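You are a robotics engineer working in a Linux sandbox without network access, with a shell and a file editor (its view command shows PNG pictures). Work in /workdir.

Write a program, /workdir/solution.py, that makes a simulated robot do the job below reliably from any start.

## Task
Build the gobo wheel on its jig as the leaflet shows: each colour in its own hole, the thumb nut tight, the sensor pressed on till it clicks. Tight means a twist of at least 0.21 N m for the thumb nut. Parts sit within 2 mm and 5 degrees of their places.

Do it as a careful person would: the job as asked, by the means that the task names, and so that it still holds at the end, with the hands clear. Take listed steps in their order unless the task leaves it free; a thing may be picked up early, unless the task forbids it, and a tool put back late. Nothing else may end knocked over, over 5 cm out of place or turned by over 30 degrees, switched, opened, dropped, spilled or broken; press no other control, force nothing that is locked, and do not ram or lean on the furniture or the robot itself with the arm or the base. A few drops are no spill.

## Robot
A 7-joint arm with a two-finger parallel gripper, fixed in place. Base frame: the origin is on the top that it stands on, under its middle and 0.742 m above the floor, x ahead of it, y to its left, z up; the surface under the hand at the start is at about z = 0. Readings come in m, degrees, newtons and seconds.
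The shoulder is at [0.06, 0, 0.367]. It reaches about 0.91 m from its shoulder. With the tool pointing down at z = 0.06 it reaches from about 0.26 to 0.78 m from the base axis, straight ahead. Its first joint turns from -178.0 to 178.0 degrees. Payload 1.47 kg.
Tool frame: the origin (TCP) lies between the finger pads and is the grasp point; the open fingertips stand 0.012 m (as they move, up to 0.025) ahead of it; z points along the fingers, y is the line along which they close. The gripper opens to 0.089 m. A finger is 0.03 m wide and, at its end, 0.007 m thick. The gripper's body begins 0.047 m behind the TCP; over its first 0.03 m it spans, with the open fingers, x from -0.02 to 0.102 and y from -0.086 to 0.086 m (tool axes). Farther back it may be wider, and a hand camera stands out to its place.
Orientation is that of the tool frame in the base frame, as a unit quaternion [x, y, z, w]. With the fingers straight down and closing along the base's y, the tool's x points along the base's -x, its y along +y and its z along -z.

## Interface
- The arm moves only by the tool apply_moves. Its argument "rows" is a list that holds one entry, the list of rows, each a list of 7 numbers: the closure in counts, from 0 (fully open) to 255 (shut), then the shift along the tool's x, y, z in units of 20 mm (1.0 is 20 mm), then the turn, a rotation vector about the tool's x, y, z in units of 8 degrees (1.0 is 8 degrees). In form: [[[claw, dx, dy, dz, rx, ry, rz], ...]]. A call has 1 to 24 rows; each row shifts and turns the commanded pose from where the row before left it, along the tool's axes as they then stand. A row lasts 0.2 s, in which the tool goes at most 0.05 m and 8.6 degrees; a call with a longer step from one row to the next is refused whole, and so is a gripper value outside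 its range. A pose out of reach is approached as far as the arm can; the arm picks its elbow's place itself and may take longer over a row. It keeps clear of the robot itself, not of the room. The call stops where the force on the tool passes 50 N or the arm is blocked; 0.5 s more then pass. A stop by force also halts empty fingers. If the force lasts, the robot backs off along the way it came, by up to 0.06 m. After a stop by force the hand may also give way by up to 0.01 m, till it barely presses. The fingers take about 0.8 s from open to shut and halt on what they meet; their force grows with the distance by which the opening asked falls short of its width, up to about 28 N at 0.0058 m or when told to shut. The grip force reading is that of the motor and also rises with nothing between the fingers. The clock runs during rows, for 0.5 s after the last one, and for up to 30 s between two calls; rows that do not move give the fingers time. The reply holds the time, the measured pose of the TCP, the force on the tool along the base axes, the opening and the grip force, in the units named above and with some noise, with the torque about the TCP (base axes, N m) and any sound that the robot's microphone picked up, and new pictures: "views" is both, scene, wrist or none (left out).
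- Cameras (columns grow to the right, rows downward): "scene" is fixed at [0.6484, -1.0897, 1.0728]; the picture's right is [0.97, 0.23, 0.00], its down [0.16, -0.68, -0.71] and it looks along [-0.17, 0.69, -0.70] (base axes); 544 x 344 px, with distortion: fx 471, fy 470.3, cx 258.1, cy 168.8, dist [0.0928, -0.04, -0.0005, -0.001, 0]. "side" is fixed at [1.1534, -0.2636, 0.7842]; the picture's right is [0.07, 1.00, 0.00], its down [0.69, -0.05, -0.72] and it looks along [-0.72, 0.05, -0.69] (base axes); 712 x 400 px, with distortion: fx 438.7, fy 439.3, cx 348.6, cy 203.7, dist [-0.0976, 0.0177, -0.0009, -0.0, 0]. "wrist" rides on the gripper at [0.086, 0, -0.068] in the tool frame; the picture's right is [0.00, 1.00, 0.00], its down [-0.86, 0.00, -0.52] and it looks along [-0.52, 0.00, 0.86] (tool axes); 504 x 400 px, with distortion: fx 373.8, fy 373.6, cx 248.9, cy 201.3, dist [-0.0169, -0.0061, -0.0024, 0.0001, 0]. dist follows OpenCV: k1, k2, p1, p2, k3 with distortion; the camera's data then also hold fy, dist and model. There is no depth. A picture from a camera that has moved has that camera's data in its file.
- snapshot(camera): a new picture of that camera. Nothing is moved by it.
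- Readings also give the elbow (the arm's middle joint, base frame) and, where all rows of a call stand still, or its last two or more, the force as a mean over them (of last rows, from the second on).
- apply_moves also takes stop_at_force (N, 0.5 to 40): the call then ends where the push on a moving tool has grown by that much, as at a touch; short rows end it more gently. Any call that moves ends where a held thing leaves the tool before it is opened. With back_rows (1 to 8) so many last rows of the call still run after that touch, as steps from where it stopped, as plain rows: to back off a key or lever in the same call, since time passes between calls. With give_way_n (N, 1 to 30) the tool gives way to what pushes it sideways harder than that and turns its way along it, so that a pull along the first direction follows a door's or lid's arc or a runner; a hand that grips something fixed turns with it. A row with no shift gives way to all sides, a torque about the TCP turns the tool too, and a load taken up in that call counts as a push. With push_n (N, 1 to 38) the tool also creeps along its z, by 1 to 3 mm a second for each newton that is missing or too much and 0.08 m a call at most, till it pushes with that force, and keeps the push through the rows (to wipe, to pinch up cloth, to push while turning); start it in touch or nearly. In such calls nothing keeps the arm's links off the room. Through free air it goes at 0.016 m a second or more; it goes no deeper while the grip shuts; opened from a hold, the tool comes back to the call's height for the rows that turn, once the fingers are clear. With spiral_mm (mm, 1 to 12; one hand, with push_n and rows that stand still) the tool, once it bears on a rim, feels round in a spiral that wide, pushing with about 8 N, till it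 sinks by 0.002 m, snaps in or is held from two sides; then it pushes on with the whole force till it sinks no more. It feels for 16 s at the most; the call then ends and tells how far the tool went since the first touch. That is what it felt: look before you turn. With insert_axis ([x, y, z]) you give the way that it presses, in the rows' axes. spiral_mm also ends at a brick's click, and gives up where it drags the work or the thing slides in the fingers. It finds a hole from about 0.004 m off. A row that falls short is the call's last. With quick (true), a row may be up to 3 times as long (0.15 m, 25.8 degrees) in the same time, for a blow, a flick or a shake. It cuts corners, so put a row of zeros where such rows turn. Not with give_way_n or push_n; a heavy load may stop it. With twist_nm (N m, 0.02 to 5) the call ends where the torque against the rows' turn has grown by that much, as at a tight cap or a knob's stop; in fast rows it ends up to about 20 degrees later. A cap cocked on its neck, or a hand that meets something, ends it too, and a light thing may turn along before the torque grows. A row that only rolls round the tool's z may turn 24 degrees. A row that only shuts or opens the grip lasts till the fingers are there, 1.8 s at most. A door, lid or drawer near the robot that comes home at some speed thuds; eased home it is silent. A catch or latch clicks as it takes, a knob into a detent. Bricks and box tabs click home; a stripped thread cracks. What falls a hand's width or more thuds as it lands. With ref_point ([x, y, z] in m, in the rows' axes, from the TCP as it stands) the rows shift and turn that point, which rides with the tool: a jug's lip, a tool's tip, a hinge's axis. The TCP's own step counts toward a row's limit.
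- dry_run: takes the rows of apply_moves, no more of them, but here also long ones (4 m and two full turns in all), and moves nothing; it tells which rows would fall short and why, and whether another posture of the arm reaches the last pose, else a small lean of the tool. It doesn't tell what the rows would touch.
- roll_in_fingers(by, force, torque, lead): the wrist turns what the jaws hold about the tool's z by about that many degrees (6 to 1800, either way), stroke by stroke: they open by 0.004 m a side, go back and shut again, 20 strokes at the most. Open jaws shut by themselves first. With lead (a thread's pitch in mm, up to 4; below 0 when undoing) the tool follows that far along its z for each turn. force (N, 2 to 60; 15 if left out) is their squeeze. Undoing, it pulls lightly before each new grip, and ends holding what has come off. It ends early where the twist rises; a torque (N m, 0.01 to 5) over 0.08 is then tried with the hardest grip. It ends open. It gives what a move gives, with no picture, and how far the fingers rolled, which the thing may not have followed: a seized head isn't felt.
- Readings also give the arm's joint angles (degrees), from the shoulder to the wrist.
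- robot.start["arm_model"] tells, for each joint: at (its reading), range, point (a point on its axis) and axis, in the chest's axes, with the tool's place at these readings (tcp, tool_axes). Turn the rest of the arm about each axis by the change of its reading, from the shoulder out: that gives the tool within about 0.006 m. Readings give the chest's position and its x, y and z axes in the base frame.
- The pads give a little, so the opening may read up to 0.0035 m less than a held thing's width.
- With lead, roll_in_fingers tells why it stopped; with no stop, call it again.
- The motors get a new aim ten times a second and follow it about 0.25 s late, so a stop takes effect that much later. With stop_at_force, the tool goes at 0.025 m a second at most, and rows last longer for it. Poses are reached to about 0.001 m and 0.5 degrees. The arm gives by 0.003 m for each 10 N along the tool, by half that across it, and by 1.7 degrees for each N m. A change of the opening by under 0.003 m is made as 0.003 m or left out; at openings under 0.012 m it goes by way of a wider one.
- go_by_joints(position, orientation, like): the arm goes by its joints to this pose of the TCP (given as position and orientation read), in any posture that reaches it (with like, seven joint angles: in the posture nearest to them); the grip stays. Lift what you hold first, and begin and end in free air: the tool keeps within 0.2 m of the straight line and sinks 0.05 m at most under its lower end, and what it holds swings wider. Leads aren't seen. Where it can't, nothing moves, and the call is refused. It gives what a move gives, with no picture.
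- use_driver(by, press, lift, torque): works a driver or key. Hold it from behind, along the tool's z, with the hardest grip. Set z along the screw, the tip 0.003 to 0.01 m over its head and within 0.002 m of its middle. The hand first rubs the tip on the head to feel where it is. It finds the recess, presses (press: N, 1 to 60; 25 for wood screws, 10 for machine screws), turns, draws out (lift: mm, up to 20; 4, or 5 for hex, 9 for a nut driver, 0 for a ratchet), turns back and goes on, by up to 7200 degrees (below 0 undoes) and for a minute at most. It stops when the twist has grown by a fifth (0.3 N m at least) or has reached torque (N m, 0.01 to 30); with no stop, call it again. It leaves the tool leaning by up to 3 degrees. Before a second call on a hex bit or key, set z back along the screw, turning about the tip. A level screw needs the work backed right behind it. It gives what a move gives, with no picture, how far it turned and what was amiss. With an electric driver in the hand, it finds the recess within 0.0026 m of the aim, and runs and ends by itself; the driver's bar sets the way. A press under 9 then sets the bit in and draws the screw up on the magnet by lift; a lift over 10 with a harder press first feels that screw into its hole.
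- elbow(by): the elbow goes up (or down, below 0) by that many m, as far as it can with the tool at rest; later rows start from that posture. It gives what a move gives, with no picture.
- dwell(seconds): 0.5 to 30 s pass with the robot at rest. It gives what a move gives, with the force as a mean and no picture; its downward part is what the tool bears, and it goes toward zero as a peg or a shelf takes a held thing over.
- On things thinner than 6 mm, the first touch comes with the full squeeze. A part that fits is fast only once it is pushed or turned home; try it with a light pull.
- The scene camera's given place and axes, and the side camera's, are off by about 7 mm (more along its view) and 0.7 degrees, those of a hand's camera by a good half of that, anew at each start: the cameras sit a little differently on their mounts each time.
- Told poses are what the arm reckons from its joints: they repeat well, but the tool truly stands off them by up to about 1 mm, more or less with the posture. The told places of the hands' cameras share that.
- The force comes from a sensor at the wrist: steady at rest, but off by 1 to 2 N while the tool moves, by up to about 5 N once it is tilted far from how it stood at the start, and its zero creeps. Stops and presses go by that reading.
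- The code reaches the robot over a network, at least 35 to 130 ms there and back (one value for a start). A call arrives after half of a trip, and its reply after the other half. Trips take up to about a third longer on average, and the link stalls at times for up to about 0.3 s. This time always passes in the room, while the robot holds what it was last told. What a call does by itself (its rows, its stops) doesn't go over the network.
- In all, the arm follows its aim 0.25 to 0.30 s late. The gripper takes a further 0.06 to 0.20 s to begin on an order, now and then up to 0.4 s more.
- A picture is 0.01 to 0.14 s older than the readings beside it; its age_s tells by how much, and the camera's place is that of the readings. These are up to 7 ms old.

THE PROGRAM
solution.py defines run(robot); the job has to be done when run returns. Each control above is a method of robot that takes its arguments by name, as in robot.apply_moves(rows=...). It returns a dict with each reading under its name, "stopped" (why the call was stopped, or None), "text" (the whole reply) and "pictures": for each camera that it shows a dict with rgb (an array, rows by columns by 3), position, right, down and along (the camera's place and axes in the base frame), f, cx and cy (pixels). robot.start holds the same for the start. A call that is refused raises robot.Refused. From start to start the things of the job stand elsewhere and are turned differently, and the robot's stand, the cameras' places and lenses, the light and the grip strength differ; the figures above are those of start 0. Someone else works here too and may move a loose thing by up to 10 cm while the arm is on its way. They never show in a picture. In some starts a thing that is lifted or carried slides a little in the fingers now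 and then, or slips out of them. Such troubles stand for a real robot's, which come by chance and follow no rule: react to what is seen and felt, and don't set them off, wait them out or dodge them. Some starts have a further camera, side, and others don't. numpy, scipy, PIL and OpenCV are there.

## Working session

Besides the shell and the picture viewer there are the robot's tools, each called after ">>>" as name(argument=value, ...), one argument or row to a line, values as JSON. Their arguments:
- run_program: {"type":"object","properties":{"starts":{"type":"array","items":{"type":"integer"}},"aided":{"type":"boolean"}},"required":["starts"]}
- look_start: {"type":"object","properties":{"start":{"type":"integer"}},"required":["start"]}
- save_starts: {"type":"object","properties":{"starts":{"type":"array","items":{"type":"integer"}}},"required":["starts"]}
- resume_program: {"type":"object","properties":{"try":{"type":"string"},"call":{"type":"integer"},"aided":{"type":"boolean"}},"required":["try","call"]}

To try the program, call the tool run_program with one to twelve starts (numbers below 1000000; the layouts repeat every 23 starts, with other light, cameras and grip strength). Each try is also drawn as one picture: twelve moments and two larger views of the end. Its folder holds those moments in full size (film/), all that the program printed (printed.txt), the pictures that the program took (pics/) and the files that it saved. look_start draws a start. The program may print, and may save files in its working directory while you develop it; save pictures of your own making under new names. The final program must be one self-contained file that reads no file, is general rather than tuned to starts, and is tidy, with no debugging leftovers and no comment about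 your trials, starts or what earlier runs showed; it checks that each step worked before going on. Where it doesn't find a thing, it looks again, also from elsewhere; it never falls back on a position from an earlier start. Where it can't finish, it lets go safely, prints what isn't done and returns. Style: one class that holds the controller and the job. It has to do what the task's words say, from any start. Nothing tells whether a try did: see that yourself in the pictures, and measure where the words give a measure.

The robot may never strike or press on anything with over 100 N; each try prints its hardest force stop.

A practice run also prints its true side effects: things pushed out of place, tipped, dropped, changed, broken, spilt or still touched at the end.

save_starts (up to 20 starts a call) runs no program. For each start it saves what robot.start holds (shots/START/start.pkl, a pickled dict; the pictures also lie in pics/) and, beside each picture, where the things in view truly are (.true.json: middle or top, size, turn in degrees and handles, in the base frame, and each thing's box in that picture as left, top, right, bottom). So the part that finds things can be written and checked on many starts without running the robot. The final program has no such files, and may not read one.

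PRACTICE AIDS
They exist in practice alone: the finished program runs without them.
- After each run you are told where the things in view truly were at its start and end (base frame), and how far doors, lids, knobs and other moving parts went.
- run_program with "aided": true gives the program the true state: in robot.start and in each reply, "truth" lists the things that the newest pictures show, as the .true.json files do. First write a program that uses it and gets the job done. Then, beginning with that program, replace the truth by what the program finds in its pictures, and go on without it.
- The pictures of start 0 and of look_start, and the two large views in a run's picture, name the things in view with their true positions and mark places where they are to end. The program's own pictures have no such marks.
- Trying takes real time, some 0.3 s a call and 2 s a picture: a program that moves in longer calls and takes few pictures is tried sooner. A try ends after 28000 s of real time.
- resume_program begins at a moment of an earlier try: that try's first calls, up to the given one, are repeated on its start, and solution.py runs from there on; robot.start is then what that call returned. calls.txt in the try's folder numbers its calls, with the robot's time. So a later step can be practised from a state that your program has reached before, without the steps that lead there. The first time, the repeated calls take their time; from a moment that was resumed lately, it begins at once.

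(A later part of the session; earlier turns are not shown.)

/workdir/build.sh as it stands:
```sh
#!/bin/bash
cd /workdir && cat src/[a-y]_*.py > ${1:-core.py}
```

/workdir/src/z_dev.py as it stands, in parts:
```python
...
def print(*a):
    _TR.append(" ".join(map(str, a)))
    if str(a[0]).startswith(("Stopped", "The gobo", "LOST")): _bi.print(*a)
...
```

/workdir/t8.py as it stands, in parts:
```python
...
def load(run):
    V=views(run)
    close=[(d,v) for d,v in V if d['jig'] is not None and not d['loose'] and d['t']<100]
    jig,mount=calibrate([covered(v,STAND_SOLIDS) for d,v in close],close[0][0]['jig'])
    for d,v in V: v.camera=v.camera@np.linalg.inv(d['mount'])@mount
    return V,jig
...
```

```bash
cd /workdir && cat src/d_job.py
```

```text
# ---------------------------------------------------------------- the controller and the job

class Slipped(Exception):
    """The held part has left the fingers."""


class GoboWheelBuilder:
    """Drives the arm, keeps track of the things on the table and works through the leaflet's steps."""

    def __init__(self, robot):
        self.robot = robot
        self.claw = 0
        self.mount = np.eye(4)          # correction to the wrist camera's told place
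        self.jig = self.leaflet = self.white = self.bare = None
        self.heights = np.zeros(level_grid(*REACH, MAP_CELL).shape[:2])
        self.loose = {}                 # name: where the part was last seen
        self.fitted = {}                # name: where the part sits on the jig
        self.held = None
        self.take(robot.start)

    # ------------------------------------------------------------ moving

    def take(self, reply, aim=None):
        """Notes a reply.  Rows count from the commanded pose, which readings show only with some scatter."""
        self.reply, self.opening = reply, reply["opening"]
        self.tool = np.eye(4)
        self.tool[:3, :3] = Rotation.from_quat(reply["orientation"]).as_matrix()
        self.tool[:3, 3] = reply["position"]
        miss = np.linalg.inv(self.tool if aim is None else aim) @ self.tool
        if aim is None or reply["stopped"] or np.linalg.norm(miss[:3, 3]) > 0.003:
            self.aim = self.tool
        else:
            self.aim = aim @ nudge(0.3 * np.r_[miss[:3, 3], Rotation.from_matrix(miss[:3, :3]).as_rotvec()])
        if self.held and (self.opening < self.held.width - 0.004 or "left the tool" in str(reply["stopped"])):
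            self.loose[self.held.name], self.held = frame(*self.tool[:2, 3]), None
            raise Slipped
        return reply

    def rows_through(self, tools):
        rows = []
        for before, after in zip([self.aim, *tools], tools):
            step = np.linalg.inv(before) @ after
            turn = Rotation.from_matrix(step[:3, :3]).as_rotvec(degrees=True)
            rows.append([self.claw, *(step[:3, 3] / 0.02).tolist(), *(turn / 8).tolist()])
        return rows

    def follow(self, tools, **options):
        """Moves through the tool frames, one to a row; tells why it was stopped, if it was."""
        for first in range(0, len(tools), 24):
            batch = tools[first:first + 24]
            if self.take(self.robot.apply_moves(rows=[self.rows_through(batch)], **options), batch[-1])["stopped"]:
                return self.reply["stopped"]
        return None

    def straight(self, pose, step=0.02, **options):
        change = np.linalg.inv(self.aim) @ hand_frame(pose)
        change = np.r_[change[:3, 3], Rotation.from_matrix(change[:3, :3]).as_rotvec()]
        count = int(max(np.linalg.norm(change[:3]) / step, np.degrees(np.linalg.norm(change[3:])) / 6)) + 1
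        return self.follow([self.aim @ nudge(change * (i + 1) / count) for i in range(count)], **options)

    def feel(self, pose, force=5.0):
        """Goes slowly toward a pose; true if something was touched on the way."""
        return bool(self.straight(pose, step=0.004, stop_at_force=force))

    def rise(self, by):
        self.straight(raised(pose_of(self.aim), by), step=0.012)

    def set_jaws(self, opening):
        """Opens to about that width; 0 grips as hard as the hand can."""
        self.claw = round(np.interp(opening / MM, [0, 16.1, 29.9, 46.9, 68, 88.9], [255, 210, 170, 120, 60, 0]))
        self.follow([self.aim])

    def solids(self, but=None):
        """The known things as convex solids in the base frame."""
        things = [(self.jig, JIG_SOLIDS), (self.leaflet, [LEAFLET_SOLID])]
        things += [(place, PARTS[name].solids) for name, place in {**self.loose, **self.fitted}.items()
                   if name != but]
        return [moved(place, solid) for place, solids in things if place is not None for solid in solids]

    def room(self, poses, opening=None, but=None, cargo=False):
        points = hand_points(self.opening if opening is None else opening)
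        if cargo and self.held:
            corners = np.vstack(PARTS[self.held.name].solids)
            points = np.vstack([points, *(moved(self.held.grip, corners * [k, k, 1]) for k in (1, 0.7, 0.4, 0.1))])
        return gaps(poses, points, self.solids(but), self.heights)

    def crowding(self, poses, opening=None, but=None, least=0.002):
        """A cost for each hand pose: low with room to spare, infinite if it doesn't fit or is out of reach."""
        gap, unknown, in_reach = self.room(poses, opening, but)
        cost = (np.maximum(0.012 - gap[:, :-1], 0) ** 2).sum(1) / 0.004 ** 2 + unknown / 0.005
        cost += np.array([(about_arm(pose)[3] / 90) ** 2 for pose in poses])
        return np.where(in_reach & (gap[:, :-1].min(1) > least) & (gap[:, -1] > 0), cost, np.inf)

    def route(self, goal):
        """The lowest way to a hand pose that keeps clear of things, or None."""
        start, options = pose_of(self.aim), []
        ends, unknown_at_ends, _ = self.room([start, goal], cargo=True)
        wanted = np.minimum(ends.min(0) - 0.002, 0.02)
        for way in ways(start, goal):
            gap, unknown, in_reach = self.room(swing(way, 0.012, 5), cargo=True)
            if in_reach[3:].all() and (gap.min(0) > np.minimum(wanted, 0.004)).all():
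                options.append((max((wanted - gap.min(0)).max(), unknown.max() - unknown_at_ends.max()), way))
                if options[-1][0] <= 0:
                    break
        return min(options, key=lambda option: option[0])[1] if options else None

    def travel(self, goal, then=None):
        """Goes to a hand pose, if the arm can get there and on to a further one."""
        way = self.route(goal)
        if way is None:
            return False
        coarse = swing(way + ([] if then is None else [then]), 0.15, 30)
        coarse = coarse[np.unique(np.linspace(0, len(coarse) - 1, 24).round().astype(int))]
        if "fall short" in self.robot.dry_run(rows=[self.rows_through([hand_frame(p) for p in coarse])])["text"]:
            return False
        if self.held: print("   WAY", len(way), max(p[2] for p in way))
        if self.follow([hand_frame(pose) for pose in swing(way, 0.04, 8)]) and not self.held:
            self.rise(0.05)
        return np.linalg.norm(self.tool[:3, 3] - goal[:3]) < 0.01

    def travel_to_best(self, poses, costs, lead_in=lambda pose: pose):
        """Goes to the lead-in of the cheapest pose that can be reached; gives its index, or None."""
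        order = [index for index in np.argsort(costs)[:12] if np.isfinite(costs[index])]
        if order and abs(self.reply["joint angles"][2]) > 45 and abs(pose_of(self.aim)[4]) < 15:
            self.take(self.robot.elbow(by=0.3))
        for fresh_posture in (False, True):
            if order and fresh_posture:
                self.unwind()
            for index in order:
                if self.travel(lead_in(poses[index]), poses[index]):
                    return index
        return None

    def unwind(self):
        """Rises and brings the arm into its plain upright posture."""
        direction = np.clip(bearing(self.tool[:3, 3])[1], -90, 90)
        goal = pose_at(0.45, direction, 0.45, tilt=10)
        if self.jig is None or not self.travel(goal):
            self.rise(max(0.45 - self.tool[2, 3], 0))
        quaternion = Rotation.from_matrix(hand_frame(goal)[:3, :3]).as_quat()
        with suppress(self.robot.Refused):
            self.take(self.robot.go_by_joints(position=goal[:3].tolist(), orientation=quaternion.tolist(),
                                              like=[direction, -10, 0, 100, 0, 70, 0]))

    # ------------------------------------------------------------ looking

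    def look(self):
        """A wrist picture taken at rest, with the fingers struck out."""
        self.follow([self.aim], views="wrist")
        view = make_view(self.reply["pictures"]["wrist"])
        view.camera = view.camera @ self.mount
        return covered(view, [moved(self.tool, solid) for solid in finger_solids(self.opening)], 1)

    def look_at(self, point, distance, twist=0.0, tilt=15.0):
        """A picture of a point from as near the given side as the arm has room for, or None."""
        choices = np.array(list(product((1, 1.25, 1.6), range(-120, 121, 30), (-15, 0, 15, 31, 45))))
        poses = [looking_at(point, distance * further, turn, lean) for further, turn, lean in choices]
        costs = self.crowding(poses, least=0.015) * 0.1 + np.abs(choices - [1, twist, tilt]) @ [4, 1 / 30, 1 / 20]
        return None if self.travel_to_best(poses, costs) is None else self.look()

    def survey(self, offset=0.0):
        """Pictures of the whole table in reach, from well above everything on it."""
        self.set_jaws(0.089)
        inner = [pose_at(0.45, direction + offset, 0.42, tilt=10) for direction in range(-90, 91, 45)]
        outer = [pose_at(0.62, direction - offset, 0.42, tilt=31) for direction in range(85, -86, -34)]
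        return [self.look() for pose in inner + outer if self.travel(pose)]

    def study_table(self):
        """Finds jig, leaflet and parts, and sets the camera's mount right on the jig."""
        views = []
        for offset in (0, 17, -17):
            views += self.survey(offset)
            clear = [covered(view, STAND_SOLIDS) for view in views]
            (jig, jig_score), (leaflet, leaflet_score) = find_jig(clear), find_leaflet(clear)
            if jig_score > 0.38 and leaflet_score > 0.35:
                break
        else:
            raise RuntimeError("the jig or the leaflet was not found")
        self.jig, self.leaflet, self.white = jig, leaflet, paper_white(clear, leaflet)

        close = [self.look_at(jig[:3, 3] + [0, 0, 0.04], 0.27, twist, tilt)
                 for twist, tilt in ((-90, 15), (0, 15), (90, 15))]
        close.append(self.look_at(jig[:3, 3] + [0, 0, 0.05], 0.19, 0, 0))
        close = [covered(view, STAND_SOLIDS) for view in close if view]
        self.jig, self.mount = calibrate(close, jig)
        for view in views + close:
            view.camera = view.camera @ self.mount
        if shows(close, JIG_EDGES, self.jig) < 0.45:
            raise RuntimeError("the jig does not look as expected")

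        self.find_parts(views)
        known = STAND_SOLIDS + self.solids()
        near_jig = np.vstack([moved(self.jig, ring(radius, 0, count=60)[:, :3]) for radius in (140, 170, 200)])
        colours = [colour_at(covered(view, known), near_jig) for view in close]
        self.heights, self.bare = map_table(views, known, np.median(colours, 0) + 1)

    def find_parts(self, views):
        """Notes the loose parts that the views show, and gives their names."""
        names = [name for name in STEPS if name not in self.fitted and not (self.held and self.held.name == name)]
        fixed = STAND_SOLIDS + [moved(self.leaflet, LEAFLET_SOLID)] + [moved(self.jig, each) for each in JIG_SOLIDS]
        fixed += [moved(place, each) for name, place in self.fitted.items() for each in PARTS[name].solids]
        found = [sight for view in views
                 for sight in sightings(covered(view, fixed, 1), names, self.white, self.loose)]
        places = {name: sight.place for name, sight in identify(found, names, self.loose).items()}
        self.loose.update(places)
        return set(places)

    def search(self, name):
        """Looks for a part around its last known place, from two sides, and then all over the table."""
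        self.set_jaws(0.089)
        if name in self.loose:
            spot = self.loose[name][:3, 3]
            for twist in (-30, 30):
                view = self.look_at(spot, 0.42, twist)
                if view and name in self.find_parts([view]):
                    return
            del self.loose[name]
        for offset in (17, 0):
            if name in self.find_parts(self.survey(offset)):
                return
        raise RuntimeError(f"{name} was not found")

    # ------------------------------------------------------------ taking parts

    def seat_poses(self, name, grip):
        """The hand poses that bring a part, held in that way, to its seat, and their costs."""
        base = self.fitted["carrier"] if name in HOLES else self.jig
        seat = frame(*moved(base, PARTS[name].seat * [1, 1, 0])[:2], PARTS[name].seat[2], yaw_of(self.jig))
        poses = [pose_of(seat @ frame(yaw=turn) @ np.linalg.inv(grip))
                 for turn in range(0, 360, PARTS[name].period or 10)]
        return poses, self.crowding(poses, self.held.width + 0.007 if self.held else 0.046, least=0.0)

    def grasps(self, name):
        """The ways to take a part: hand pose, width, opening, whether it can go on the jig so, and cost."""
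        place, found = self.loose[name], []
        for (width, tips, turns), tilt in product(PARTS[name].grips, (0, 12, -12, 22, -22, 32, -32, 42, 50)):
            if tilt and min((each.cost for each in found), default=np.inf) < 10 + abs(tilt) / 5:
                continue
            poses = [grasp_pose(place, width, tips, turn, tilt) for turn in turns]
            onward = np.full(len(poses), 10 + abs(tilt) / 5)
            for i, pose in enumerate(poses if not tilt else []):
                grip = np.linalg.inv(hand_frame(pose)) @ place
                onward[i] = min(self.seat_poses(name, grip)[1].min() / 2, 10) if PARTS[name].period == 360 else 0
            for spare, penalty in ((0.016, 0), (0.008, 2)):
                costs = np.maximum(*(self.crowding([drawn_back(pose, back) for pose in poses], width + spare, name)
                                     for back in (0, 0.035)))
                found += [SimpleNamespace(pose=pose, width=width, opening=width + spare, direct=more < 10,
                                          cost=cost + more + penalty)
                          for pose, cost, more in zip(poses, costs, onward) if np.isfinite(cost)]
        return found

    def come_near(self, name, distance, shunned):
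        """Brings the hand that far in front of the best grasp of a part, and gives the grasp."""
        grasps = self.grasps(name)
        if not grasps:
            raise RuntimeError(f"there is no room to take {name}")
        costs = [each.cost + shunned(each.pose) for each in grasps]
        if distance < 0.1:
            self.set_jaws(grasps[np.argmin(costs)].opening)
        index = self.travel_to_best([each.pose for each in grasps], costs, lambda pose: drawn_back(pose, distance))
        if index is None:
            raise RuntimeError(f"{name} is out of reach")
        if distance < 0.1 and abs(self.opening - grasps[index].opening) > 0.003:
            self.set_jaws(grasps[index].opening)
        return grasps[index]

    def take_up(self, name, tried):
        """One attempt to grip a part and lift it, from another side than those tried; gives the grasp, or None."""
        def shunned(pose):
            return sum(2 * (abs(wrapped(pose[3] - yaw)) < 35) for yaw in tried)

        grasp = self.come_near(name, 0.12, shunned)
        if name not in self.find_parts([self.look()]):
            tried.append(grasp.pose[3])
            self.search(name)
            return None
        before, facing = self.loose[name], grasp.pose[3]
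        grasp = self.come_near(name, 0.036, lambda pose: shunned(pose) + abs(wrapped(pose[3] - facing)) / 45)
        tried.append(grasp.pose[3])
        place, score = locate(self.look(), name, before, 0.006)
        if score < 0.4:
            return None
        pose = grasp.pose + np.r_[place[:3, 3] - before[:3, 3], wrapped(yaw_of(place) - yaw_of(before)), 0]
        self.straight(drawn_back(pose, 0.03))
        if not self.feel(pose):
            self.set_jaws(0)
            if abs(self.opening - grasp.width) < 0.003 and self.note_grip(name, grasp.width, place):
                self.rise(0.03)
                return grasp
            self.set_jaws(grasp.opening)
        self.straight(drawn_back(pose, 0.04))
        return None

    def note_grip(self, name, width, place):
        """Measures how the part, still standing, sits between the closed fingers; false if it isn't the part."""
        view = self.look()
        place, score = locate(view, name, place, 0.006)
        colour = colour_at(view, moved(place, PARTS[name].probe)) / self.white
        if score < 0.3 or (name in HOLES and rules_out(name, colour)):
            return False
        seen, _ = fit([view], near_edges(view, name, place), place, HELD_DOUBT, reaches=(3, 2, 2))
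        to_tool = np.linalg.inv(self.tool)
        self.held = SimpleNamespace(name=name, width=width, grip=to_tool @ place, seen=to_tool @ seen)
        del self.loose[name]
        return True

    def check_grip(self, view):
        """Follows a part that has slid in the fingers; false if it has swung too far to be fitted so."""
        held, start = self.held, self.tool @ self.held.seen
        edges = near_edges(view, held.name, start)
        spots = start[:3, 3] + [self.tool[:3, :3] @ [x, 0, z] * MM for x in range(-14, 15) for z in range(-6, 15)]
        level = np.eye(4)
        level[:3, :3] = start[:3, :3]
        turns = [nudge(np.r_[0, 0, 0, self.tool[:3, 1] * np.radians(angle)]) @ level for angle in range(-36, 37, 4)]
        found, _ = best_place(support([view], edges, spots, turns), spots, turns)
        fits = [fit([view], edges, each, HELD_DOUBT, reaches=(3, 2, 2))[0] for each in (start, found)]
        scores = [shows([view], edges, each) for each in fits]
        seen = fits[int(scores[1] > scores[0] + 0.15)]
        change = np.linalg.inv(start) @ seen
        swung = np.degrees(np.arccos(min(change[2, 2], 1)))
        print("   GRIP", np.round(scores, 2), change[:3, 3] * 1000, swung)
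        if np.linalg.norm(change[:3, 3]) > 0.0012 or swung > 3:
            held.grip, held.seen = held.seen @ change @ np.linalg.inv(held.seen) @ held.grip, held.seen @ change
        return abs(held.grip[2, 2]) > np.cos(np.radians(8))

    def let_go(self):
        """Opens a little and draws straight back; gives where the part was left."""
        held, self.held = self.held, None
        place = self.tool @ held.grip
        self.set_jaws(held.width + 0.007)
        self.straight(drawn_back(pose_of(self.aim), 0.036), step=0.012)
        return place

    def set_aside(self):
        """Stands the held part on a bare spot of the table from which it is easy to take."""
        name, grid = self.held.name, level_grid(*REACH, MAP_CELL)
        free = np.uint8(self.bare)
        for corners in STAND_SOLIDS + self.solids():
            cv2.fillConvexPoly(free, cv2.convexHull(np.int32(np.round((corners[:, :2] - REACH[0]) / MAP_CELL))), 0)
        spare = cv2.distanceTransform(free, cv2.DIST_L2, 5) * MAP_CELL - PARTS[name].radius
        radius = np.linalg.norm(grid[..., :2] - SHOULDER[:2], axis=2)
        spots = grid[::2, ::2][((spare > 0.04) & (radius > 0.3) & (radius < 0.64))[::2, ::2]]
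        spots = spots[np.argsort(np.linalg.norm(spots - self.tool[:3, 3], axis=1))[:150]]
        if not len(spots):
            return False
        turn = pose_of(np.linalg.inv(self.held.grip))[3]
        poses = [pose_of(frame(*spot, bearing(spot)[1] - turn) @ np.linalg.inv(self.held.grip)) for spot in spots]
        upright = [np.r_[spot[:2], 0.03, pose[3], 0] for spot, pose in zip(spots, poses)]
        costs = np.arange(len(poses)) / 30 + sum(self.crowding(each, self.held.width + 0.016, least=0.0)
                                                 for each in (poses, upright))
        index = self.travel_to_best(poses, costs, lambda pose: raised(pose, 0.03))
        if index is None:
            return False
        self.feel(raised(poses[index], -0.012), 4)
        place = self.let_go()
        self.loose[name] = frame(*place[:2, 3], 0.0, yaw_of(place))
        return True

    def pick(self, name):
        """Takes a part in a way in which it can go on the jig, moving it to a better spot first if need be."""
        tried = []
        for _ in range(8):
            if name not in self.loose:
                self.search(name)
            grasp = self.take_up(name, tried)
            if grasp and (grasp.direct or not self.set_aside()):
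                return
            if grasp:
                tried.clear()
        raise RuntimeError(f"{name} could not be gripped")

    # ------------------------------------------------------------ fitting parts

    def follow_carrier(self, view):
        """Measures the carrier anew, as it has some play on its drive pin."""
        hiding = [moved(place, solid) for name, place in self.fitted.items() if name != "carrier"
                  for solid in PARTS[name].solids]
        if self.held:
            hiding += [moved(self.tool @ self.held.grip, solid) for solid in PARTS[self.held.name].solids]
        self.fitted["carrier"], _ = fit([covered(view, hiding, 2)], CARRIER_EDGES, self.fitted["carrier"],
                                        (1, 1, 0, 0, 0, 2), reaches=(6, 4, 2, 2))

    def foot_above_seat(self):
        return (self.tool @ self.held.grip)[2, 3] - PARTS[self.held.name].seat[2]

    def lower_onto_seat(self, name):
        """Lines the held part up over its seat and lowers it by feel; true once it sits."""
        hover = (0.017 if name in HOLES else 0.014 if name == "sensor" else 0.116 - PARTS[name].seat[2])
        rest = 0.009 if name == "nut" else 0.001 if name == "sensor" else 0.0
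        poses, costs = self.seat_poses(name, self.held.grip)
        index = self.travel_to_best(poses, costs, lambda pose: raised(pose, hover))
        for attempt in range(3):
            if index is None:
                return False
            view = self.look()
            if not self.check_grip(view):
                return False
            if name in HOLES:
                self.follow_carrier(view)
            poses, costs = self.seat_poses(name, self.held.grip)
            pose = poses[index]
            if not np.isfinite(costs[index]):
                return False
            self.straight(raised(pose, hover - 0.003))
            self.feel(raised(pose, rest - 0.003), 4)
            if self.foot_above_seat() > rest + 0.0025 and attempt:
                self.follow([self.aim] * 2, push_n=6, spiral_mm=3)
                self.feel(raised(pose_of(self.aim), -self.foot_above_seat() + rest - 0.003), 4)
            if self.foot_above_seat() < rest + 0.0025:
                return True
            self.straight(raised(pose, hover), step=0.01)
        return False

    def sits_right(self, name, place):
        """Looks whether a part that has been let go sits where it belongs, and notes it if so."""
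        view, shape = self.look(), PARTS[name]
        seen, score = locate(view, name, frame(*place[:2, 3], shape.seat[2], yaw_of(place)), 0.005)
        self.fitted[name] = seen
        if name in HOLES:
            self.follow_carrier(view)
        self.log_fit(name, view, seen, score)
        return True

    def square_carrier(self):
        """Turns the carrier to the middle of its play on the drive pin."""
        width, tips, turns = PARTS["carrier"].grips[0]
        for _ in range(4):
            self.set_jaws(width + 0.008)
            poses = [grasp_pose(self.fitted["carrier"], width, tips, turn, 0) for turn in turns]
            costs = self.crowding(poses, width + 0.008, "carrier", least=0.0)
            index = self.travel_to_best(poses, costs, lambda pose: raised(pose, 0.04))
            if index is None:
                return
            self.follow_carrier(self.look())
            askew = wrapped(yaw_of(self.fitted["carrier"]) - yaw_of(self.jig))
            print("   SQUARE", askew)
            if abs(askew) < 0.7:
                return
            pose = np.r_[self.jig[:2, 3], poses[index][2:]]
            if not self.feel(pose):
                self.set_jaws(0)
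                self.follow([frame(*self.jig[:2, 3], yaw=-askew) @ frame(*-self.jig[:2, 3]) @ self.aim])
                self.set_jaws(width + 0.008)
                turn = self.jig @ frame(yaw=-askew) @ np.linalg.inv(self.jig)
                self.fitted = {name: turn @ place for name, place in self.fitted.items()}
            self.rise(0.04)

    def tighten_nut(self):
        width, self.held = self.held.width, None
        self.set_jaws(width + 0.008)
        self.straight(grasp_pose(self.jig @ frame(z=0.106), width, 0.004, yaw_of(self.aim) - yaw_of(self.jig), 0))
        for _ in range(8):
            self.take(self.robot.roll_in_fingers(by=720, force=20, torque=0.3, lead=1.5))
            print("nut", self.reply["stopped"], self.reply["fingers rolled"], self.reply["moment"], self.tool[2, 3])
            if self.reply["stopped"]:
                break
        self.claw = 125
        self.rise(0.036)

    def press_sensor(self):
        top = self.fitted["sensor"][:3, 3] + [0, 0, 0.021]
        self.set_jaws(0)
        pose = np.r_[top + [0, 0, fingertip(0.0)], pose_of(self.aim)[3], 0]
        self.straight(raised(pose, 0.008))
        self.feel(raised(pose, -0.003), 4)
        for force in (15, 25, 32, 38):
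            self.follow([self.aim] * 4, push_n=force)
            print("press", force, self.reply["contact_force"], self.reply.get("heard"), self.tool[2, 3])
            if "snap" in self.reply["text"]:
                break
        self.rise(0.04)

    def fit_part(self, name):
        for _ in range(5):
            try:
                self.pick(name)
                if not self.lower_onto_seat(name):
                    self.set_aside()
                    continue
            except Slipped:
                print("LOST", name, self.reply["time_s"], self.tool[:3, 3], self.reply["stopped"])
                self.set_jaws(0.089)
                self.rise(0.06)
                self.search(name)
                continue
            if name == "nut":
                self.tighten_nut()
                place = self.jig
            else:
                place = self.let_go()
            if self.sits_right(name, place):
                if name == "sensor":
                    self.press_sensor()
                return
        raise RuntimeError(f"{name} could not be fitted")

    def build(self):
        try:
            self.unwind()
            self.study_table()
            for name in STEPS:
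                if name == "disc":
                    self.square_carrier()
                self.fit_part(name)
            print("The gobo wheel is built.")
        except (RuntimeError, self.robot.Refused) as trouble:
            print(f"Stopped: {trouble}. Not done: {', '.join(name for name in STEPS if name not in self.fitted)}.")
        self.rise(0.1)


def run(robot):
    GoboWheelBuilder(robot).build()
```

```bash
cd /workdir; cat show.py crop.py state.py t8.py t9.py; ls; ls runs 2>/dev/null | tail -30
```

```text
import sys,pickle
from t_common import *
def views(run):
    out=[]
    for d in pickle.load(open(f'runs/{run}/log.pkl','rb')):
        v=make_view(d['pic']); v.camera=v.camera@d['mount']; v=covered(v,[moved(d['tool'],s) for s in finger_solids(d['opening'])],1); out.append((d,v))
    return out
def overlay(d,v):
    im=bgr(v)
    if d['jig'] is not None and 'carrier' not in d['fitted']: draw(v,moved(d['jig'],JIG_EDGES[:,:3]),im,(255,0,255))
    for n,p in d['loose'].items(): draw(v,moved(p,PARTS[n].edges[::2,:3]),im,(0,255,0))
    for n,p in d['fitted'].items(): draw(v,moved(p,PARTS[n].edges[::2,:3]),im,(255,255,0))
    if d['held']: draw(v,moved(d['tool']@d['held']['grip'],PARTS[d['held']['name']].edges[::2,:3]),im,(0,0,255))
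    cv2.putText(im,'%.0f'%d['t'],(3,18),0,.6,(0,0,255),2); return im
if __name__=='__main__':
    t0,t1=float(sys.argv[2]),float(sys.argv[3]); V=[x for x in views(sys.argv[1]) if t0<=x[0]['t']<=t1][:12]
    mont([overlay(*x) for x in V],'v/a.png',min(4,len(V)),float(sys.argv[4]) if len(sys.argv)>4 else .9)
from show import *
# crop.py scale run:t0:t1 ...   crops round the fingers
ims=[]
for a in sys.argv[2:]:
    run,t0,t1=a.split(':')
    for d,v in views(run):
        if float(t0)<=d['t']<=float(t1):
            k=float(sys.argv[1]); raw=bgr(v)[190:380,150:350]; raw=cv2.resize(raw,None,fx=k,fy=k,interpolation=cv2.INTER_CUBIC)
            if d['held']:
                for u in pixels(v,moved(d['tool']@d['held']['seen'],PARTS[d['held']['name']].edges[::2,:3])):
                    cv2.circle(raw,(int((u[0]-150+.5)*k),int((u[1]-190+.5)*k)),1,(0,0,255),-1)
            cv2.putText(raw,'%s %.0f'%(run[-2:],d['t']),(3,18),0,.6,(0,0,255),2); ims.append(raw)
mont(ims[:12],'v/a.png',4,1)
from show import *
class Fake:
    start=dict(opening=.089,orientation=[0,1,0,0],position=[.4,0,.3],stopped=None)
def state(run,t):
    L=pickle.load(open(f'runs/{run}/log.pkl','rb')); d=min(L,key=lambda d:abs(d['t']-t))
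    b=GoboWheelBuilder(Fake())
    for k in ('jig','leaflet','loose','fitted','white','mount','tool','opening'): setattr(b,k,d[k])
    b.aim=b.tool; b.held=d['held'] and SimpleNamespace(**d['held'])
    if 'heights' in L[-1]: b.heights,b.bare=L[-1]['heights'],L[-1]['bare']
    return b,d
def f(x): return "<%.1f %.1f %.1f y%.1f>" % (*(x[:3, 3] * 1000), yaw_of(x))
from show import *
def tr(d,n):
    for t in d['truth'] or []:
        k=TN.get(t['name'],t['name'].split()[0] if t['name'].endswith('gobo') else None)
        if k==n: return t
def load(run):
    V=views(run)
    close=[(d,v) for d,v in V if d['jig'] is not None and not d['loose'] and d['t']<100]
    jig,mount=calibrate([covered(v,STAND_SOLIDS) for d,v in close],close[0][0]['jig'])
    for d,v in V: v.camera=v.camera@np.linalg.inv(d['mount'])@mount
    return V,jig
if __name__=='__main__':
  for s in range(4):
    V,jig=load(f'012_start{s}')
    if s==0: print(V[20][0]['truth'][0])
    for i,(d,v) in enumerate(V):
        if d['loose'] and i+1<len(V) and V[i+1][0]['held'] and not d['held']:
            n=V[i+1][0]['held']['name']
            if n not in HOLES: continue
            r=[]
            for dd,vv in V[i-1:i+1]:
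              t=tr(dd,n)
              if not t: continue
              for E in (GOBO_EDGES,ring(11.9,18),ring(16,18),ring(15,18)):
                p,_=fit([vv],E,frame(*t['centre'][:2],0),(3,3,0,0,0,0),reaches=(6,4,2,2))
                r.append((dd['tool'][:3,:3].T@np.r_[p[:2,3]-t['centre'][:2],0])[:2].round(4)*1000)
              r.append('|')
            print(s,'%7s'%n,*r)
import pickle,sys,numpy as np
run=sys.argv[1]; names=sys.argv[2:]
last={}
for d in pickle.load(open(f'runs/{run}/log.pkl','rb')):
    for t in d['truth'] or []:
        if any(n in t['name'] for n in names):
            k=(tuple(t['centre']),t['yaw'],t['tilt'])
            if last.get(t['name'])!=k: print('%.0f'%d['t'],t['name'],*k, 'held',d['held'] and d['held']['name'])
            last[t['name']]=k
ba0.py
build.sh
coarse.pkl
core.py
crop.py
dev.py
ed.py
kin.py
lib0.py
meas.py
mk.sh
mont.py
pics
runs
shots
show.py
sight.pkl
solution.py
src
start0
state.py
t1.py
t10.py
t11.py
t2.py
t3.py
t4.py
t5.py
t6.py
t7.py
t8.py
t9.py
t_common.py
v
x_drop.py
010_start14
010_start15
010_start16
010_start17
010_start18
010_start19
010_start20
010_start21
010_start22
011_start0
012_start0
012_start1
012_start2
012_start3
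013_start0
013_start1
013_start2
013_start3
013_start4
013_start5
013_start6
013_start7
014_start1
014_start10
014_start11
014_start3
014_start5
014_start6
014_start8
014_start9
```

```bash
cd /workdir && cat t_common.py mont.py ed.py; for s in 3 9; do echo == $s; grep -v "^ *[0-9.]* travel" runs/014_start$s/trace.txt | cut -c1-220 | tail -45; done
```

```text
import subprocess; subprocess.run('./build.sh')
from core import *
from dev import survey,struth
from mont import mont
import time,pickle,sys
np.set_printoptions(precision=3,suppress=True,linewidth=200)
def tool(r):
    T=np.eye(4); T[:3,:3]=Rotation.from_quat(r['orientation']).as_matrix(); T[:3,3]=r['position']; return T
def sviews(s):
    st,Rr=survey(s)
    return [covered(make_view(r['pictures']['wrist']),[moved(tool(r),f) for f in finger_solids(r['opening'])]+STAND_SOLIDS) for r in Rr]
def bgr(v): return np.ascontiguousarray(v.rgb[...,::-1].clip(0,255).astype(np.uint8))
def draw(v,pts,im=None,col=(0,255,0)):
    im=bgr(v) if im is None else im
    for u in pixels(v,pts).round().astype(int):
        if abs(u).max()<5000: cv2.circle(im,tuple(map(int,u)),1,col,-1)
    return im
TN={'gobo carrier':'carrier','retaining disc':'disc','nylon collar':'collar','thumb nut':'nut','index sensor':'sensor'}
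def ptruth(s):
    o={}
    for n,t in struth(s).items():
        k=TN.get(n,n.split()[0] if n.endswith('gobo') else None)
        if k:
            xy=np.array(t['centre'][:2])
            if k=='sensor': xy=xy+polar(.0062,t['yaw'])
            o[k]=(xy,t['yaw'])
    return o
def kind(n): return 'gobo' if n in HOLES else n
import sys, cv2, numpy as np
def mont(files, out, cols=3, scale=1.0):
    ims=[cv2.imread(f) if isinstance(f,str) else f for f in files]
    ims=[cv2.resize(i,None,fx=scale,fy=scale,interpolation=cv2.INTER_CUBIC) for i in ims if i is not None]
    h=max(i.shape[0] for i in ims); w=max(i.shape[1] for i in ims)
    rows=(len(ims)+cols-1)//cols
    M=np.zeros((rows*h,cols*w,3),np.uint8)
    for k,i in enumerate(ims):
        r,c=divmod(k,cols); M[r*h:r*h+i.shape[0],c*w:c*w+i.shape[1]]=i
    cv2.imwrite(out,M)
if __name__=='__main__':
    mont(sys.argv[4:],sys.argv[1],int(sys.argv[2]),float(sys.argv[3]))
class edit:
    def __init__(s,p): s.p='/workdir/src/'+p; s.s=open(s.p).read()
    def __enter__(s): return s
    def __exit__(s,t,*a):
        if t is None: open(s.p,'w').write(s.s)
    def sub(s,a,b,new):
        i=s.s.index(a); j=s.s.index(b,i) if b else len(s.s); s.s=s.s[:i]+new+s.s[j:]
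    def rep(s,a,b):
        assert a in s.s,a; s.s=s.s.replace(a,b)
== 3
 448.4 note_grip blue 0.0320 <280.8 -221.3 0.0 y0.0 t0.0> -> True {name=blue width=0.0320 grip=<-1.4 -0.4 33.3 y-49.9 t0.3> seen=<0.2 -0.3 32.1 y-49.9 t1.4>} o32.5 cpu0.1
 449.7 take_up blue [310.0000] -> {pose=(280.7 -221.4 33.4 y310.0 t0.0 tw-5) width=0.0320 opening=0.0480 direct=True cost=0.0030}  cpu2.4
   HEARD thud 454.3
 477.8 find_parts [view] -> {'blue', 'red', 'nut', 'purple'}  cpu1.8
 483.1 find_parts [view] -> {'blue', 'red', 'sensor', 'purple', 'nut', 'yellow'}  cpu1.8
 483.1 search yellow -> None  cpu2.0
 483.1 take_up yellow [290.0000] -> None  cpu3.9
 489.7 find_parts [view] -> {'yellow'}  cpu1.6
 498.4 feel (8.0 -208.8 36.0 y250.0 t-12.0 tw-6) -> False (8.2 -209.0 36.0 y-109.9 t-11.9 tw-6) F[0.6, -0.2, 0.8] o48.5 cpu0.0
 500.6 note_grip yellow 0.0320 <8.3 -208.0 0.0 y0.0 t0.0> -> True {name=yellow width=0.0320 grip=<6.3 -0.0 35.5 y-109.5 t11.9> seen=<7.7 -0.0 34.2 y-109.4 t12.7>} o32.0 cpu0.1
 501.9 take_up yellow [290.0000 250.0000] -> {pose=(7.5 -209.0 36.0 y250.0 t-12.0 tw-6) width=0.0320 opening=0.0480 direct=False cost=12.4043}  cpu2.4
   WAY 2 0.0661105345577207
 506.0 feel (-0.2 -301.2 24.0 y-101.3 t-11.9 tw-0) 4 -> True (-0.7 -302.0 35.6 y-101.4 t-12.1 tw-0) F[0.4, -0.2, 1.1] o32.0 foot-56.4 cpu0.0
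 509.0 let_go -> <-0.4 -300.8 -0.4 y8.5 t0.2>  cpu0.0
 509.0 set_aside -> True  cpu0.2
 511.3 find_parts [view] -> {'yellow'}  cpu1.6
 519.6 feel (-0.3 -301.0 33.4 y260.0 t0.0 tw1) -> False (-0.1 -301.5 33.9 y-99.9 t-0.1 tw1) F[0.7, -0.4, 0.2] o48.0 cpu0.0
 521.6 note_grip yellow 0.0320 <-0.3 -301.0 0.0 y0.0 t0.0> -> True {name=yellow width=0.0320 grip=<0.2 -0.1 34.3 y-99.9 t0.1> seen=<2.1 -0.1 32.8 y-99.9 t1.4>} o32.0 cpu0.1
 523.0 take_up yellow [260.0000] -> {pose=(-0.4 -301.5 33.4 y260.0 t0.0 tw1) width=0.0320 opening=0.0480 direct=True cost=0.0002}  cpu2.1
 556.5 find_parts [view] -> {'white', 'purple', 'blue'}  cpu1.4
 565.8 feel (266.0 31.0 36.0 y140.0 t12.0 tw131) -> False (266.5 31.1 35.5 y139.9 t11.9 tw131) F[0.4, -0.4, 0.5] o48.5 cpu0.0
 567.8 note_grip purple 0.0320 <265.3 31.5 0.0 y0.0 t0.0> -> True {name=purple width=0.0320 grip=<-6.5 -0.4 34.9 y139.3 t11.9> seen=<-5.0 -0.4 34.0 y139.4 t10.3>} o32.0 cpu0.1
 569.1 take_up purple [140.0000] -> {pose=(265.8 31.4 36.0 y140.0 t12.0 tw131) width=0.0320 opening=0.0480 direct=False cost=18.8925}  cpu3.5
   WAY 4 0.115
 577.0 feel (279.7 219.1 23.5 y45.0 t11.9 tw0) 4 -> True (279.5 219.1 35.5 y45.3 t12.1 tw0) F[0.6, -0.1, 1.1] o32.0 foot-56.0 cpu0.0
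 579.4 let_go -> <279.9 220.0 0.0 y-94.6 t0.3>  cpu0.0
 579.4 set_aside -> True  cpu0.9
 582.1 find_parts [view] -> {'white', 'purple'}  cpu1.7
 590.4 feel (280.3 220.2 33.4 y50.0 t0.0 tw5) -> False (280.2 220.5 33.6 y50.1 t0.0 tw5) F[0.6, -0.2, 0.2] o48.0 cpu0.0
 592.8 note_grip purple 0.0320 <280.3 220.2 0.0 y0.0 t0.0> -> True {name=purple width=0.0320 grip=<-0.7 -0.3 33.7 y50.1 t0.1> seen=<0.9 -0.3 32.4 y50.1 t1.1>} o32.8 cpu0.1
 594.1 take_up purple [50.0000] -> {pose=(280.4 220.4 33.4 y50.0 t0.0 tw5) width=0.0320 opening=0.0480 direct=True cost=0.0031}  cpu2.2
 622.5 find_parts [view] -> {'disc'}  cpu1.0
 630.4 feel (630.8 28.9 30.4 y357.5 t0.0 tw-5) -> False (630.9 29.0 31.0 y-2.4 t0.0 tw-5) F[0.9, 0.0, 0.5] o47.3 cpu0.0
 632.4 note_grip disc 0.0310 <630.8 28.9 0.0 y7.5 t0.0> -> True {name=disc width=0.0310 grip=<-0.6 0.0 31.1 y-10.0 t0.1> seen=<-0.2 -0.1 30.2 y-9.5 t0.3>} o31.5 cpu0.1
 633.8 take_up disc [357.5183] -> {pose=(630.2 28.7 30.4 y357.5 t0.0 tw-5) width=0.0310 opening=0.0470 direct=True cost=0.0036}  cpu1.4
LOST real collar there is no room to take collar
 682.4 find_parts [view] -> {'blue', 'nut'}  cpu1.4
 691.8 feel (270.0 -125.1 29.0 y330.0 t0.0 tw1) -> False (270.4 -125.1 28.7 y-29.9 t0.1 tw1) F[0.7, 0.0, 0.0] o45.5 cpu0.0
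 693.9 note_grip nut 0.0292 <270.0 -125.1 0.0 y0.0 t0.0> -> True {name=nut width=0.0292 grip=<-0.8 -0.4 28.7 y-29.9 t0.1> seen=<0.5 -0.4 27.6 y-29.9 t0.7>} o29.5 cpu0.1
 695.2 take_up nut [330.0000] -> {pose=(270.2 -125.0 29.0 y330.0 t0.0 tw1) width=0.0292 opening=0.0452 direct=True cost=0.0001}  cpu1.9
   HEARD thud 697.9
 722.6 find_parts [view] -> {'sensor'}  cpu1.1
 731.5 feel (149.9 -347.3 37.8 y-30.0 t0.0 tw45) -> False (149.8 -347.2 38.2 y-29.9 t-0.1 tw46) F[0.9, 0.0, 0.3] o34.8 cpu0.0
 733.5 note_grip sensor 0.0195 <149.9 -347.3 0.0 y-120.0 t0.0> -> True {name=sensor width=0.0195 grip=<-0.4 -1.6 38.0 y89.8 t0.2> seen=<0.3 -1.2 36.8 y89.9 t1.5>} o20.0 cpu0.1
 734.9 take_up sensor [-29.5927] -> {pose=(150.3 -347.5 37.8 y-29.6 t0.0 tw46) width=0.0195 opening=0.0355 direct=True cost=0.4088}  cpu1.6
== 9
 164.1 find_parts [view] -> {'red', 'collar', 'purple', 'white', 'green', 'pink', 'nut'}  cpu1.3
 172.0 feel (373.2 -94.6 33.4 y340.0 t0.0 tw-3) -> False (373.4 -94.3 32.7 y-20.3 t-0.2 tw-4) F[0.5, 0.5, 0.5] o48.0 cpu0.0
 174.6 note_grip green 0.0320 <373.2 -94.6 0.0 y0.0 t0.0> -> True {name=green width=0.0320 grip=<-0.2 -0.5 32.8 y-20.3 t0.3> seen=<1.1 -0.6 31.8 y-20.3 t1.3>} o32.8 cpu0.1
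 175.9 take_up green [340.0000] -> {pose=(373.8 -94.8 33.4 y340.0 t0.0 tw-3) width=0.0320 opening=0.0480 direct=True cost=0.0013}  cpu2.0
   WAY 4 0.10579999999999999
   GRIP [0.79 0.79] [ 0.0691 -0.2944 -0.0083] 0.2800978921986749
 180.8 check_grip view -> True {name=green width=0.0320 grip=<-0.2 -0.5 32.8 y-20.3 t0.3> seen=<1.1 -0.6 31.8 y-20.3 t1.3>} o32.8 cpu0.1
 180.8 follow_carrier view -> None <0.8 0.6 58.0 y0.1 t0.0> cpu0.0
 183.8 feel (573.0 142.4 85.8 y82.8 t-0.2 tw67) 4 -> True (573.4 143.0 88.4 y82.8 t-0.2 tw67) F[0.1, 0.1, 1.6] o32.8 foot-0.4 cpu0.0
 183.8 lower_onto_seat green -> True  cpu0.5
 186.6 let_go -> <573.0 142.7 55.6 y103.1 t0.1>  cpu0.0
 187.4 follow_carrier view -> None <0.9 0.4 58.0 y0.6 t0.0> cpu0.0
   FIT green <-0.4 0.5 0.0 y136.9 t0.0> free <-1.2 -0.6 1.5 y136.9 t1.3> shows 0.81 0.89
 187.4 sits_right green <573.0 142.7 55.6 y103.1 t0.1> -> True  cpu0.1
 193.7 find_parts [view] -> {'white'}  cpu1.4
 203.3 feel (162.4 31.6 37.6 y350.0 t-32.0 tw-27) -> False (161.8 31.4 38.3 y-10.3 t-32.1 tw-27) F[0.7, 0.5, 0.3] o48.4 cpu0.0
 205.5 note_grip white 0.0320 <158.6 32.3 0.0 y0.0 t0.0> -> True {name=white width=0.0320 grip=<16.5 -0.0 35.1 y-12.1 t32.1> seen=<17.5 -0.1 33.7 y-12.1 t31.9>} o32.4 cpu0.1
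 206.8 take_up white [350.0000] -> {pose=(162.6 31.4 37.6 y350.0 t-32.0 tw-27) width=0.0320 opening=0.0480 direct=False cost=16.4899}  cpu4.7
   WAY 2 0.06849999999999996
   STOPPED stopped in row 4: the held thing left the tool; the commanded pose is now the measured one 208.4
LOST white 208.4 [0.2468 0.0981 0.0682] stopped in row 4: the held thing left the tool; the commanded pose is now the measured one
 215.7 find_parts [view] -> {'red', 'white', 'purple', 'yellow', 'nut'}  cpu1.5
 215.7 search white -> None  cpu1.7
 220.5 find_parts [view] -> {'white'}  cpu1.2
 229.2 feel (204.1 -4.1 37.2 y0.0 t-22.0 tw2) -> False (203.5 -4.2 38.0 y-0.0 t-21.9 tw2) F[0.5, 0.4, 0.3] o48.8 cpu0.0
 232.8 take_up white [0.0000] -> None  cpu2.7
 236.0 find_parts [view] -> {'white', 'purple'}  cpu1.1
 243.8 feel (202.4 -9.7 37.2 y320.0 t-22.0 tw-36) -> False (202.4 -10.4 37.2 y-40.1 t-21.9 tw-36) F[0.7, 0.2, 0.2] o48.0 cpu0.0
 247.9 take_up white [0.0000 320.0000] -> None  cpu2.4
 252.1 find_parts [view] -> {'white', 'nut'}  cpu0.9
 256.5 take_up white [0.0000 320.0000 40.0000] -> None  cpu2.0
 259.8 find_parts [view] -> {'white'}  cpu1.0
 267.7 feel (204.5 -2.8 37.2 y0.0 t-22.0 tw1) -> False (204.7 -2.7 36.6 y-0.0 t-22.0 tw1) F[0.7, 0.3, 0.2] o48.4 cpu0.0
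 272.1 take_up white [0.0000 320.0000 40.0000 0.0000] -> None  cpu2.6
 275.4 find_parts [view] -> {'white', 'purple'}  cpu1.2
 283.5 feel (202.0 -9.1 37.2 y320.0 t-22.0 tw-36) -> False (201.6 -9.0 36.3 y-40.4 t-22.1 tw-37) F[0.9, 0.0, 0.2] o48.0 cpu0.0
 288.0 take_up white [5] -> None  cpu2.7
 292.4 find_parts [view] -> {'white', 'nut'}  cpu1.6
 297.7 take_up white [6] -> None  cpu3.3
 301.4 find_parts [view] -> {'white'}  cpu1.2
 309.4 feel (204.7 -2.7 37.2 y0.0 t-22.0 tw1) -> False (204.6 -2.1 37.6 y-0.0 t-21.9 tw1) F[0.2, 0.7, 0.1] o48.0 cpu0.0
 313.0 take_up white [7] -> None  cpu2.7
 316.1 find_parts [view] -> {'white', 'purple'}  cpu0.9
 324.0 feel (202.5 -8.3 37.2 y320.0 t-22.0 tw-37) -> False (203.2 -7.7 36.9 y-40.2 t-22.1 tw-37) F[0.6, 0.5, 0.3] o48.0 cpu0.0
 327.9 take_up white [8] -> None  cpu2.0
```

```bash
cd /workdir && python3 t9.py 014_start9 white; python3 show.py 014_start9 210 250 0.8; python3 - <<'P'
import pickle,glob
for run in sorted(glob.glob('runs/014_*')):
    L=pickle.load(open(run+'/log.pkl','rb'))
    notes={}
    for d in L:
        if d['note']: notes.setdefault(d['note'],[]).append(d)
    print(run, 'jig',L[-1]['jig'][:2,3].round(3))
    for n,ds in notes.items():
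        ts=[t for d in ds for t in d['truth'] or [] if n in t['name']]
        t=ts[-1] if ts else None
        print('  ',n,'t=%.0f'%ds[0]['t'],len(ds),len(ts),t and (t['centre'],t['yaw'],t['tilt']))
P
```

```text
14 white gobo (0.159, 0.032, 0.009) -106.0 0 held None
216 white gobo (0.195, -0.005, 0.009) 90.0 180 held None
236 white gobo (0.195, -0.004, 0.009) 90.0 180 held None
252 white gobo (0.195, -0.003, 0.009) 89.0 180 held None
275 white gobo (0.194, -0.003, 0.009) 89.0 180 held None
292 white gobo (0.195, -0.003, 0.009) 88.0 180 held None
316 white gobo (0.195, -0.002, 0.009) 89.0 180 held None
runs/014_start1 jig [0.287 0.419]
   carrier t=141 4 4 ([0.258, 0.549, 0.014], -55.0, 4)
   disc t=181 4 4 ([0.475, 0.239, 0.007], -176.0, 0)
   sensor t=228 4 4 ([0.32, 0.248, 0.011], -161.0, 0)
   red t=271 4 4 ([0.166, 0.366, 0.009], -174.0, 180)
   white t=313 4 4 ([0.285, 0.128, 0.009], 166.0, 0)
   nut t=353 4 4 ([0.354, 0.335, 0.015], 145.0, 180)
runs/014_start10 jig [ 0.432 -0.114]
   carrier t=143 4 4 ([0.407, 0.128, 0.02], -29.0, 9)
   disc t=291 4 4 ([0.427, 0.146, 0.007], 56.0, 0)
   sensor t=331 4 4 ([0.554, -0.074, 0.012], 122.0, 90)
   red t=366 4 4 ([0.608, -0.174, 0.009], -30.0, 0)
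   white t=403 4 4 ([0.582, -0.095, 0.009], -127.0, 0)
   nut t=441 4 4 ([0.554, -0.193, 0.007], -32.0, 0)
runs/014_start11 jig [ 0.563 -0.128]
   carrier t=154 4 4 ([0.54, -0.041, 0.037], -164.0, 23)
   disc t=222 4 4 ([0.559, -0.202, 0.015], -77.0, 0)
   sensor t=261 4 4 ([0.632, -0.276, 0.012], -164.0, 90)
   red t=302 4 4 ([0.495, -0.19, 0.017], 159.0, 0)
   white t=350 4 4 ([0.442, -0.271, 0.009], 99.0, 0)
   nut t=387 4 4 ([0.412, -0.218, 0.007], 124.0, 180)
runs/014_start3 jig [0.397 0.044]
   white t=315 4 4 ([0.345, 0.144, 0.009], -115.0, 0)
   red t=358 4 4 ([0.407, -0.125, 0.009], 58.0, 180)
   pink t=395 4 4 ([0.34, 0.036, 0.069], 47.0, 44)
   blue t=460 4 4 ([0.34, -0.132, 0.009], 77.0, 0)
   yellow t=536 4 4 ([0.39, 0.008, 0.071], -117.0, 0)
   purple t=602 4 4 ([0.362, 0.18, 0.009], 16.0, 0)
   disc t=643 4 4 ([0.484, 0.057, 0.051], -84.0, 69)
   collar t=664 4 4 ([0.76, 0.06, 0.005], 12.0, 0)
   nut t=703 4 4 ([0.286, -0.117, 0.007], -176.0, 0)
   sensor t=743 4 4 ([0.256, -0.047, 0.012], -88.0, 90)
runs/014_start5 jig [ 0.442 -0.28 ]
   blue t=395 4 4 ([0.512, -0.132, 0.009], -89.0, 0)
   yellow t=458 4 4 ([0.512, -0.208, 0.009], 67.0, 0)
   purple t=503 4 4 ([0.403, -0.238, 0.071], -118.0, 180)
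   disc t=566 4 4 ([0.438, -0.453, 0.007], 46.0, 0)
   collar t=604 4 4 ([0.28, -0.327, 0.005], -12.0, 0)
   nut t=647 4 4 ([0.307, -0.341, 0.007], -71.0, 0)
   sensor t=689 4 4 ([0.332, -0.409, 0.011], 117.0, 0)
runs/014_start6 jig [0.326 0.036]
   carrier t=150 4 4 ([0.361, 0.144, 0.029], -38.0, 10)
   disc t=190 4 4 ([0.415, 0.03, 0.015], -41.0, 0)
   sensor t=347 4 4 ([0.346, 0.158, 0.011], 36.0, 0)
   red t=391 4 4 ([0.381, 0.007, 0.02], 107.0, 0)
   white t=430 4 4 ([0.424, -0.066, 0.009], 32.0, 0)
   nut t=472 4 4 ([0.458, 0.05, 0.009], -72.0, 22)
runs/014_start8 jig [0.224 0.201]
   blue t=300 4 4 ([0.341, 0.12, 0.014], 153.0, 160)
   purple t=365 4 4 ([0.199, 0.328, 0.009], -170.0, 0)
   collar t=423 4 0 None
   nut t=459 4 0 None
   sensor t=503 4 0 None
runs/014_start9 jig [0.519 0.159]
```

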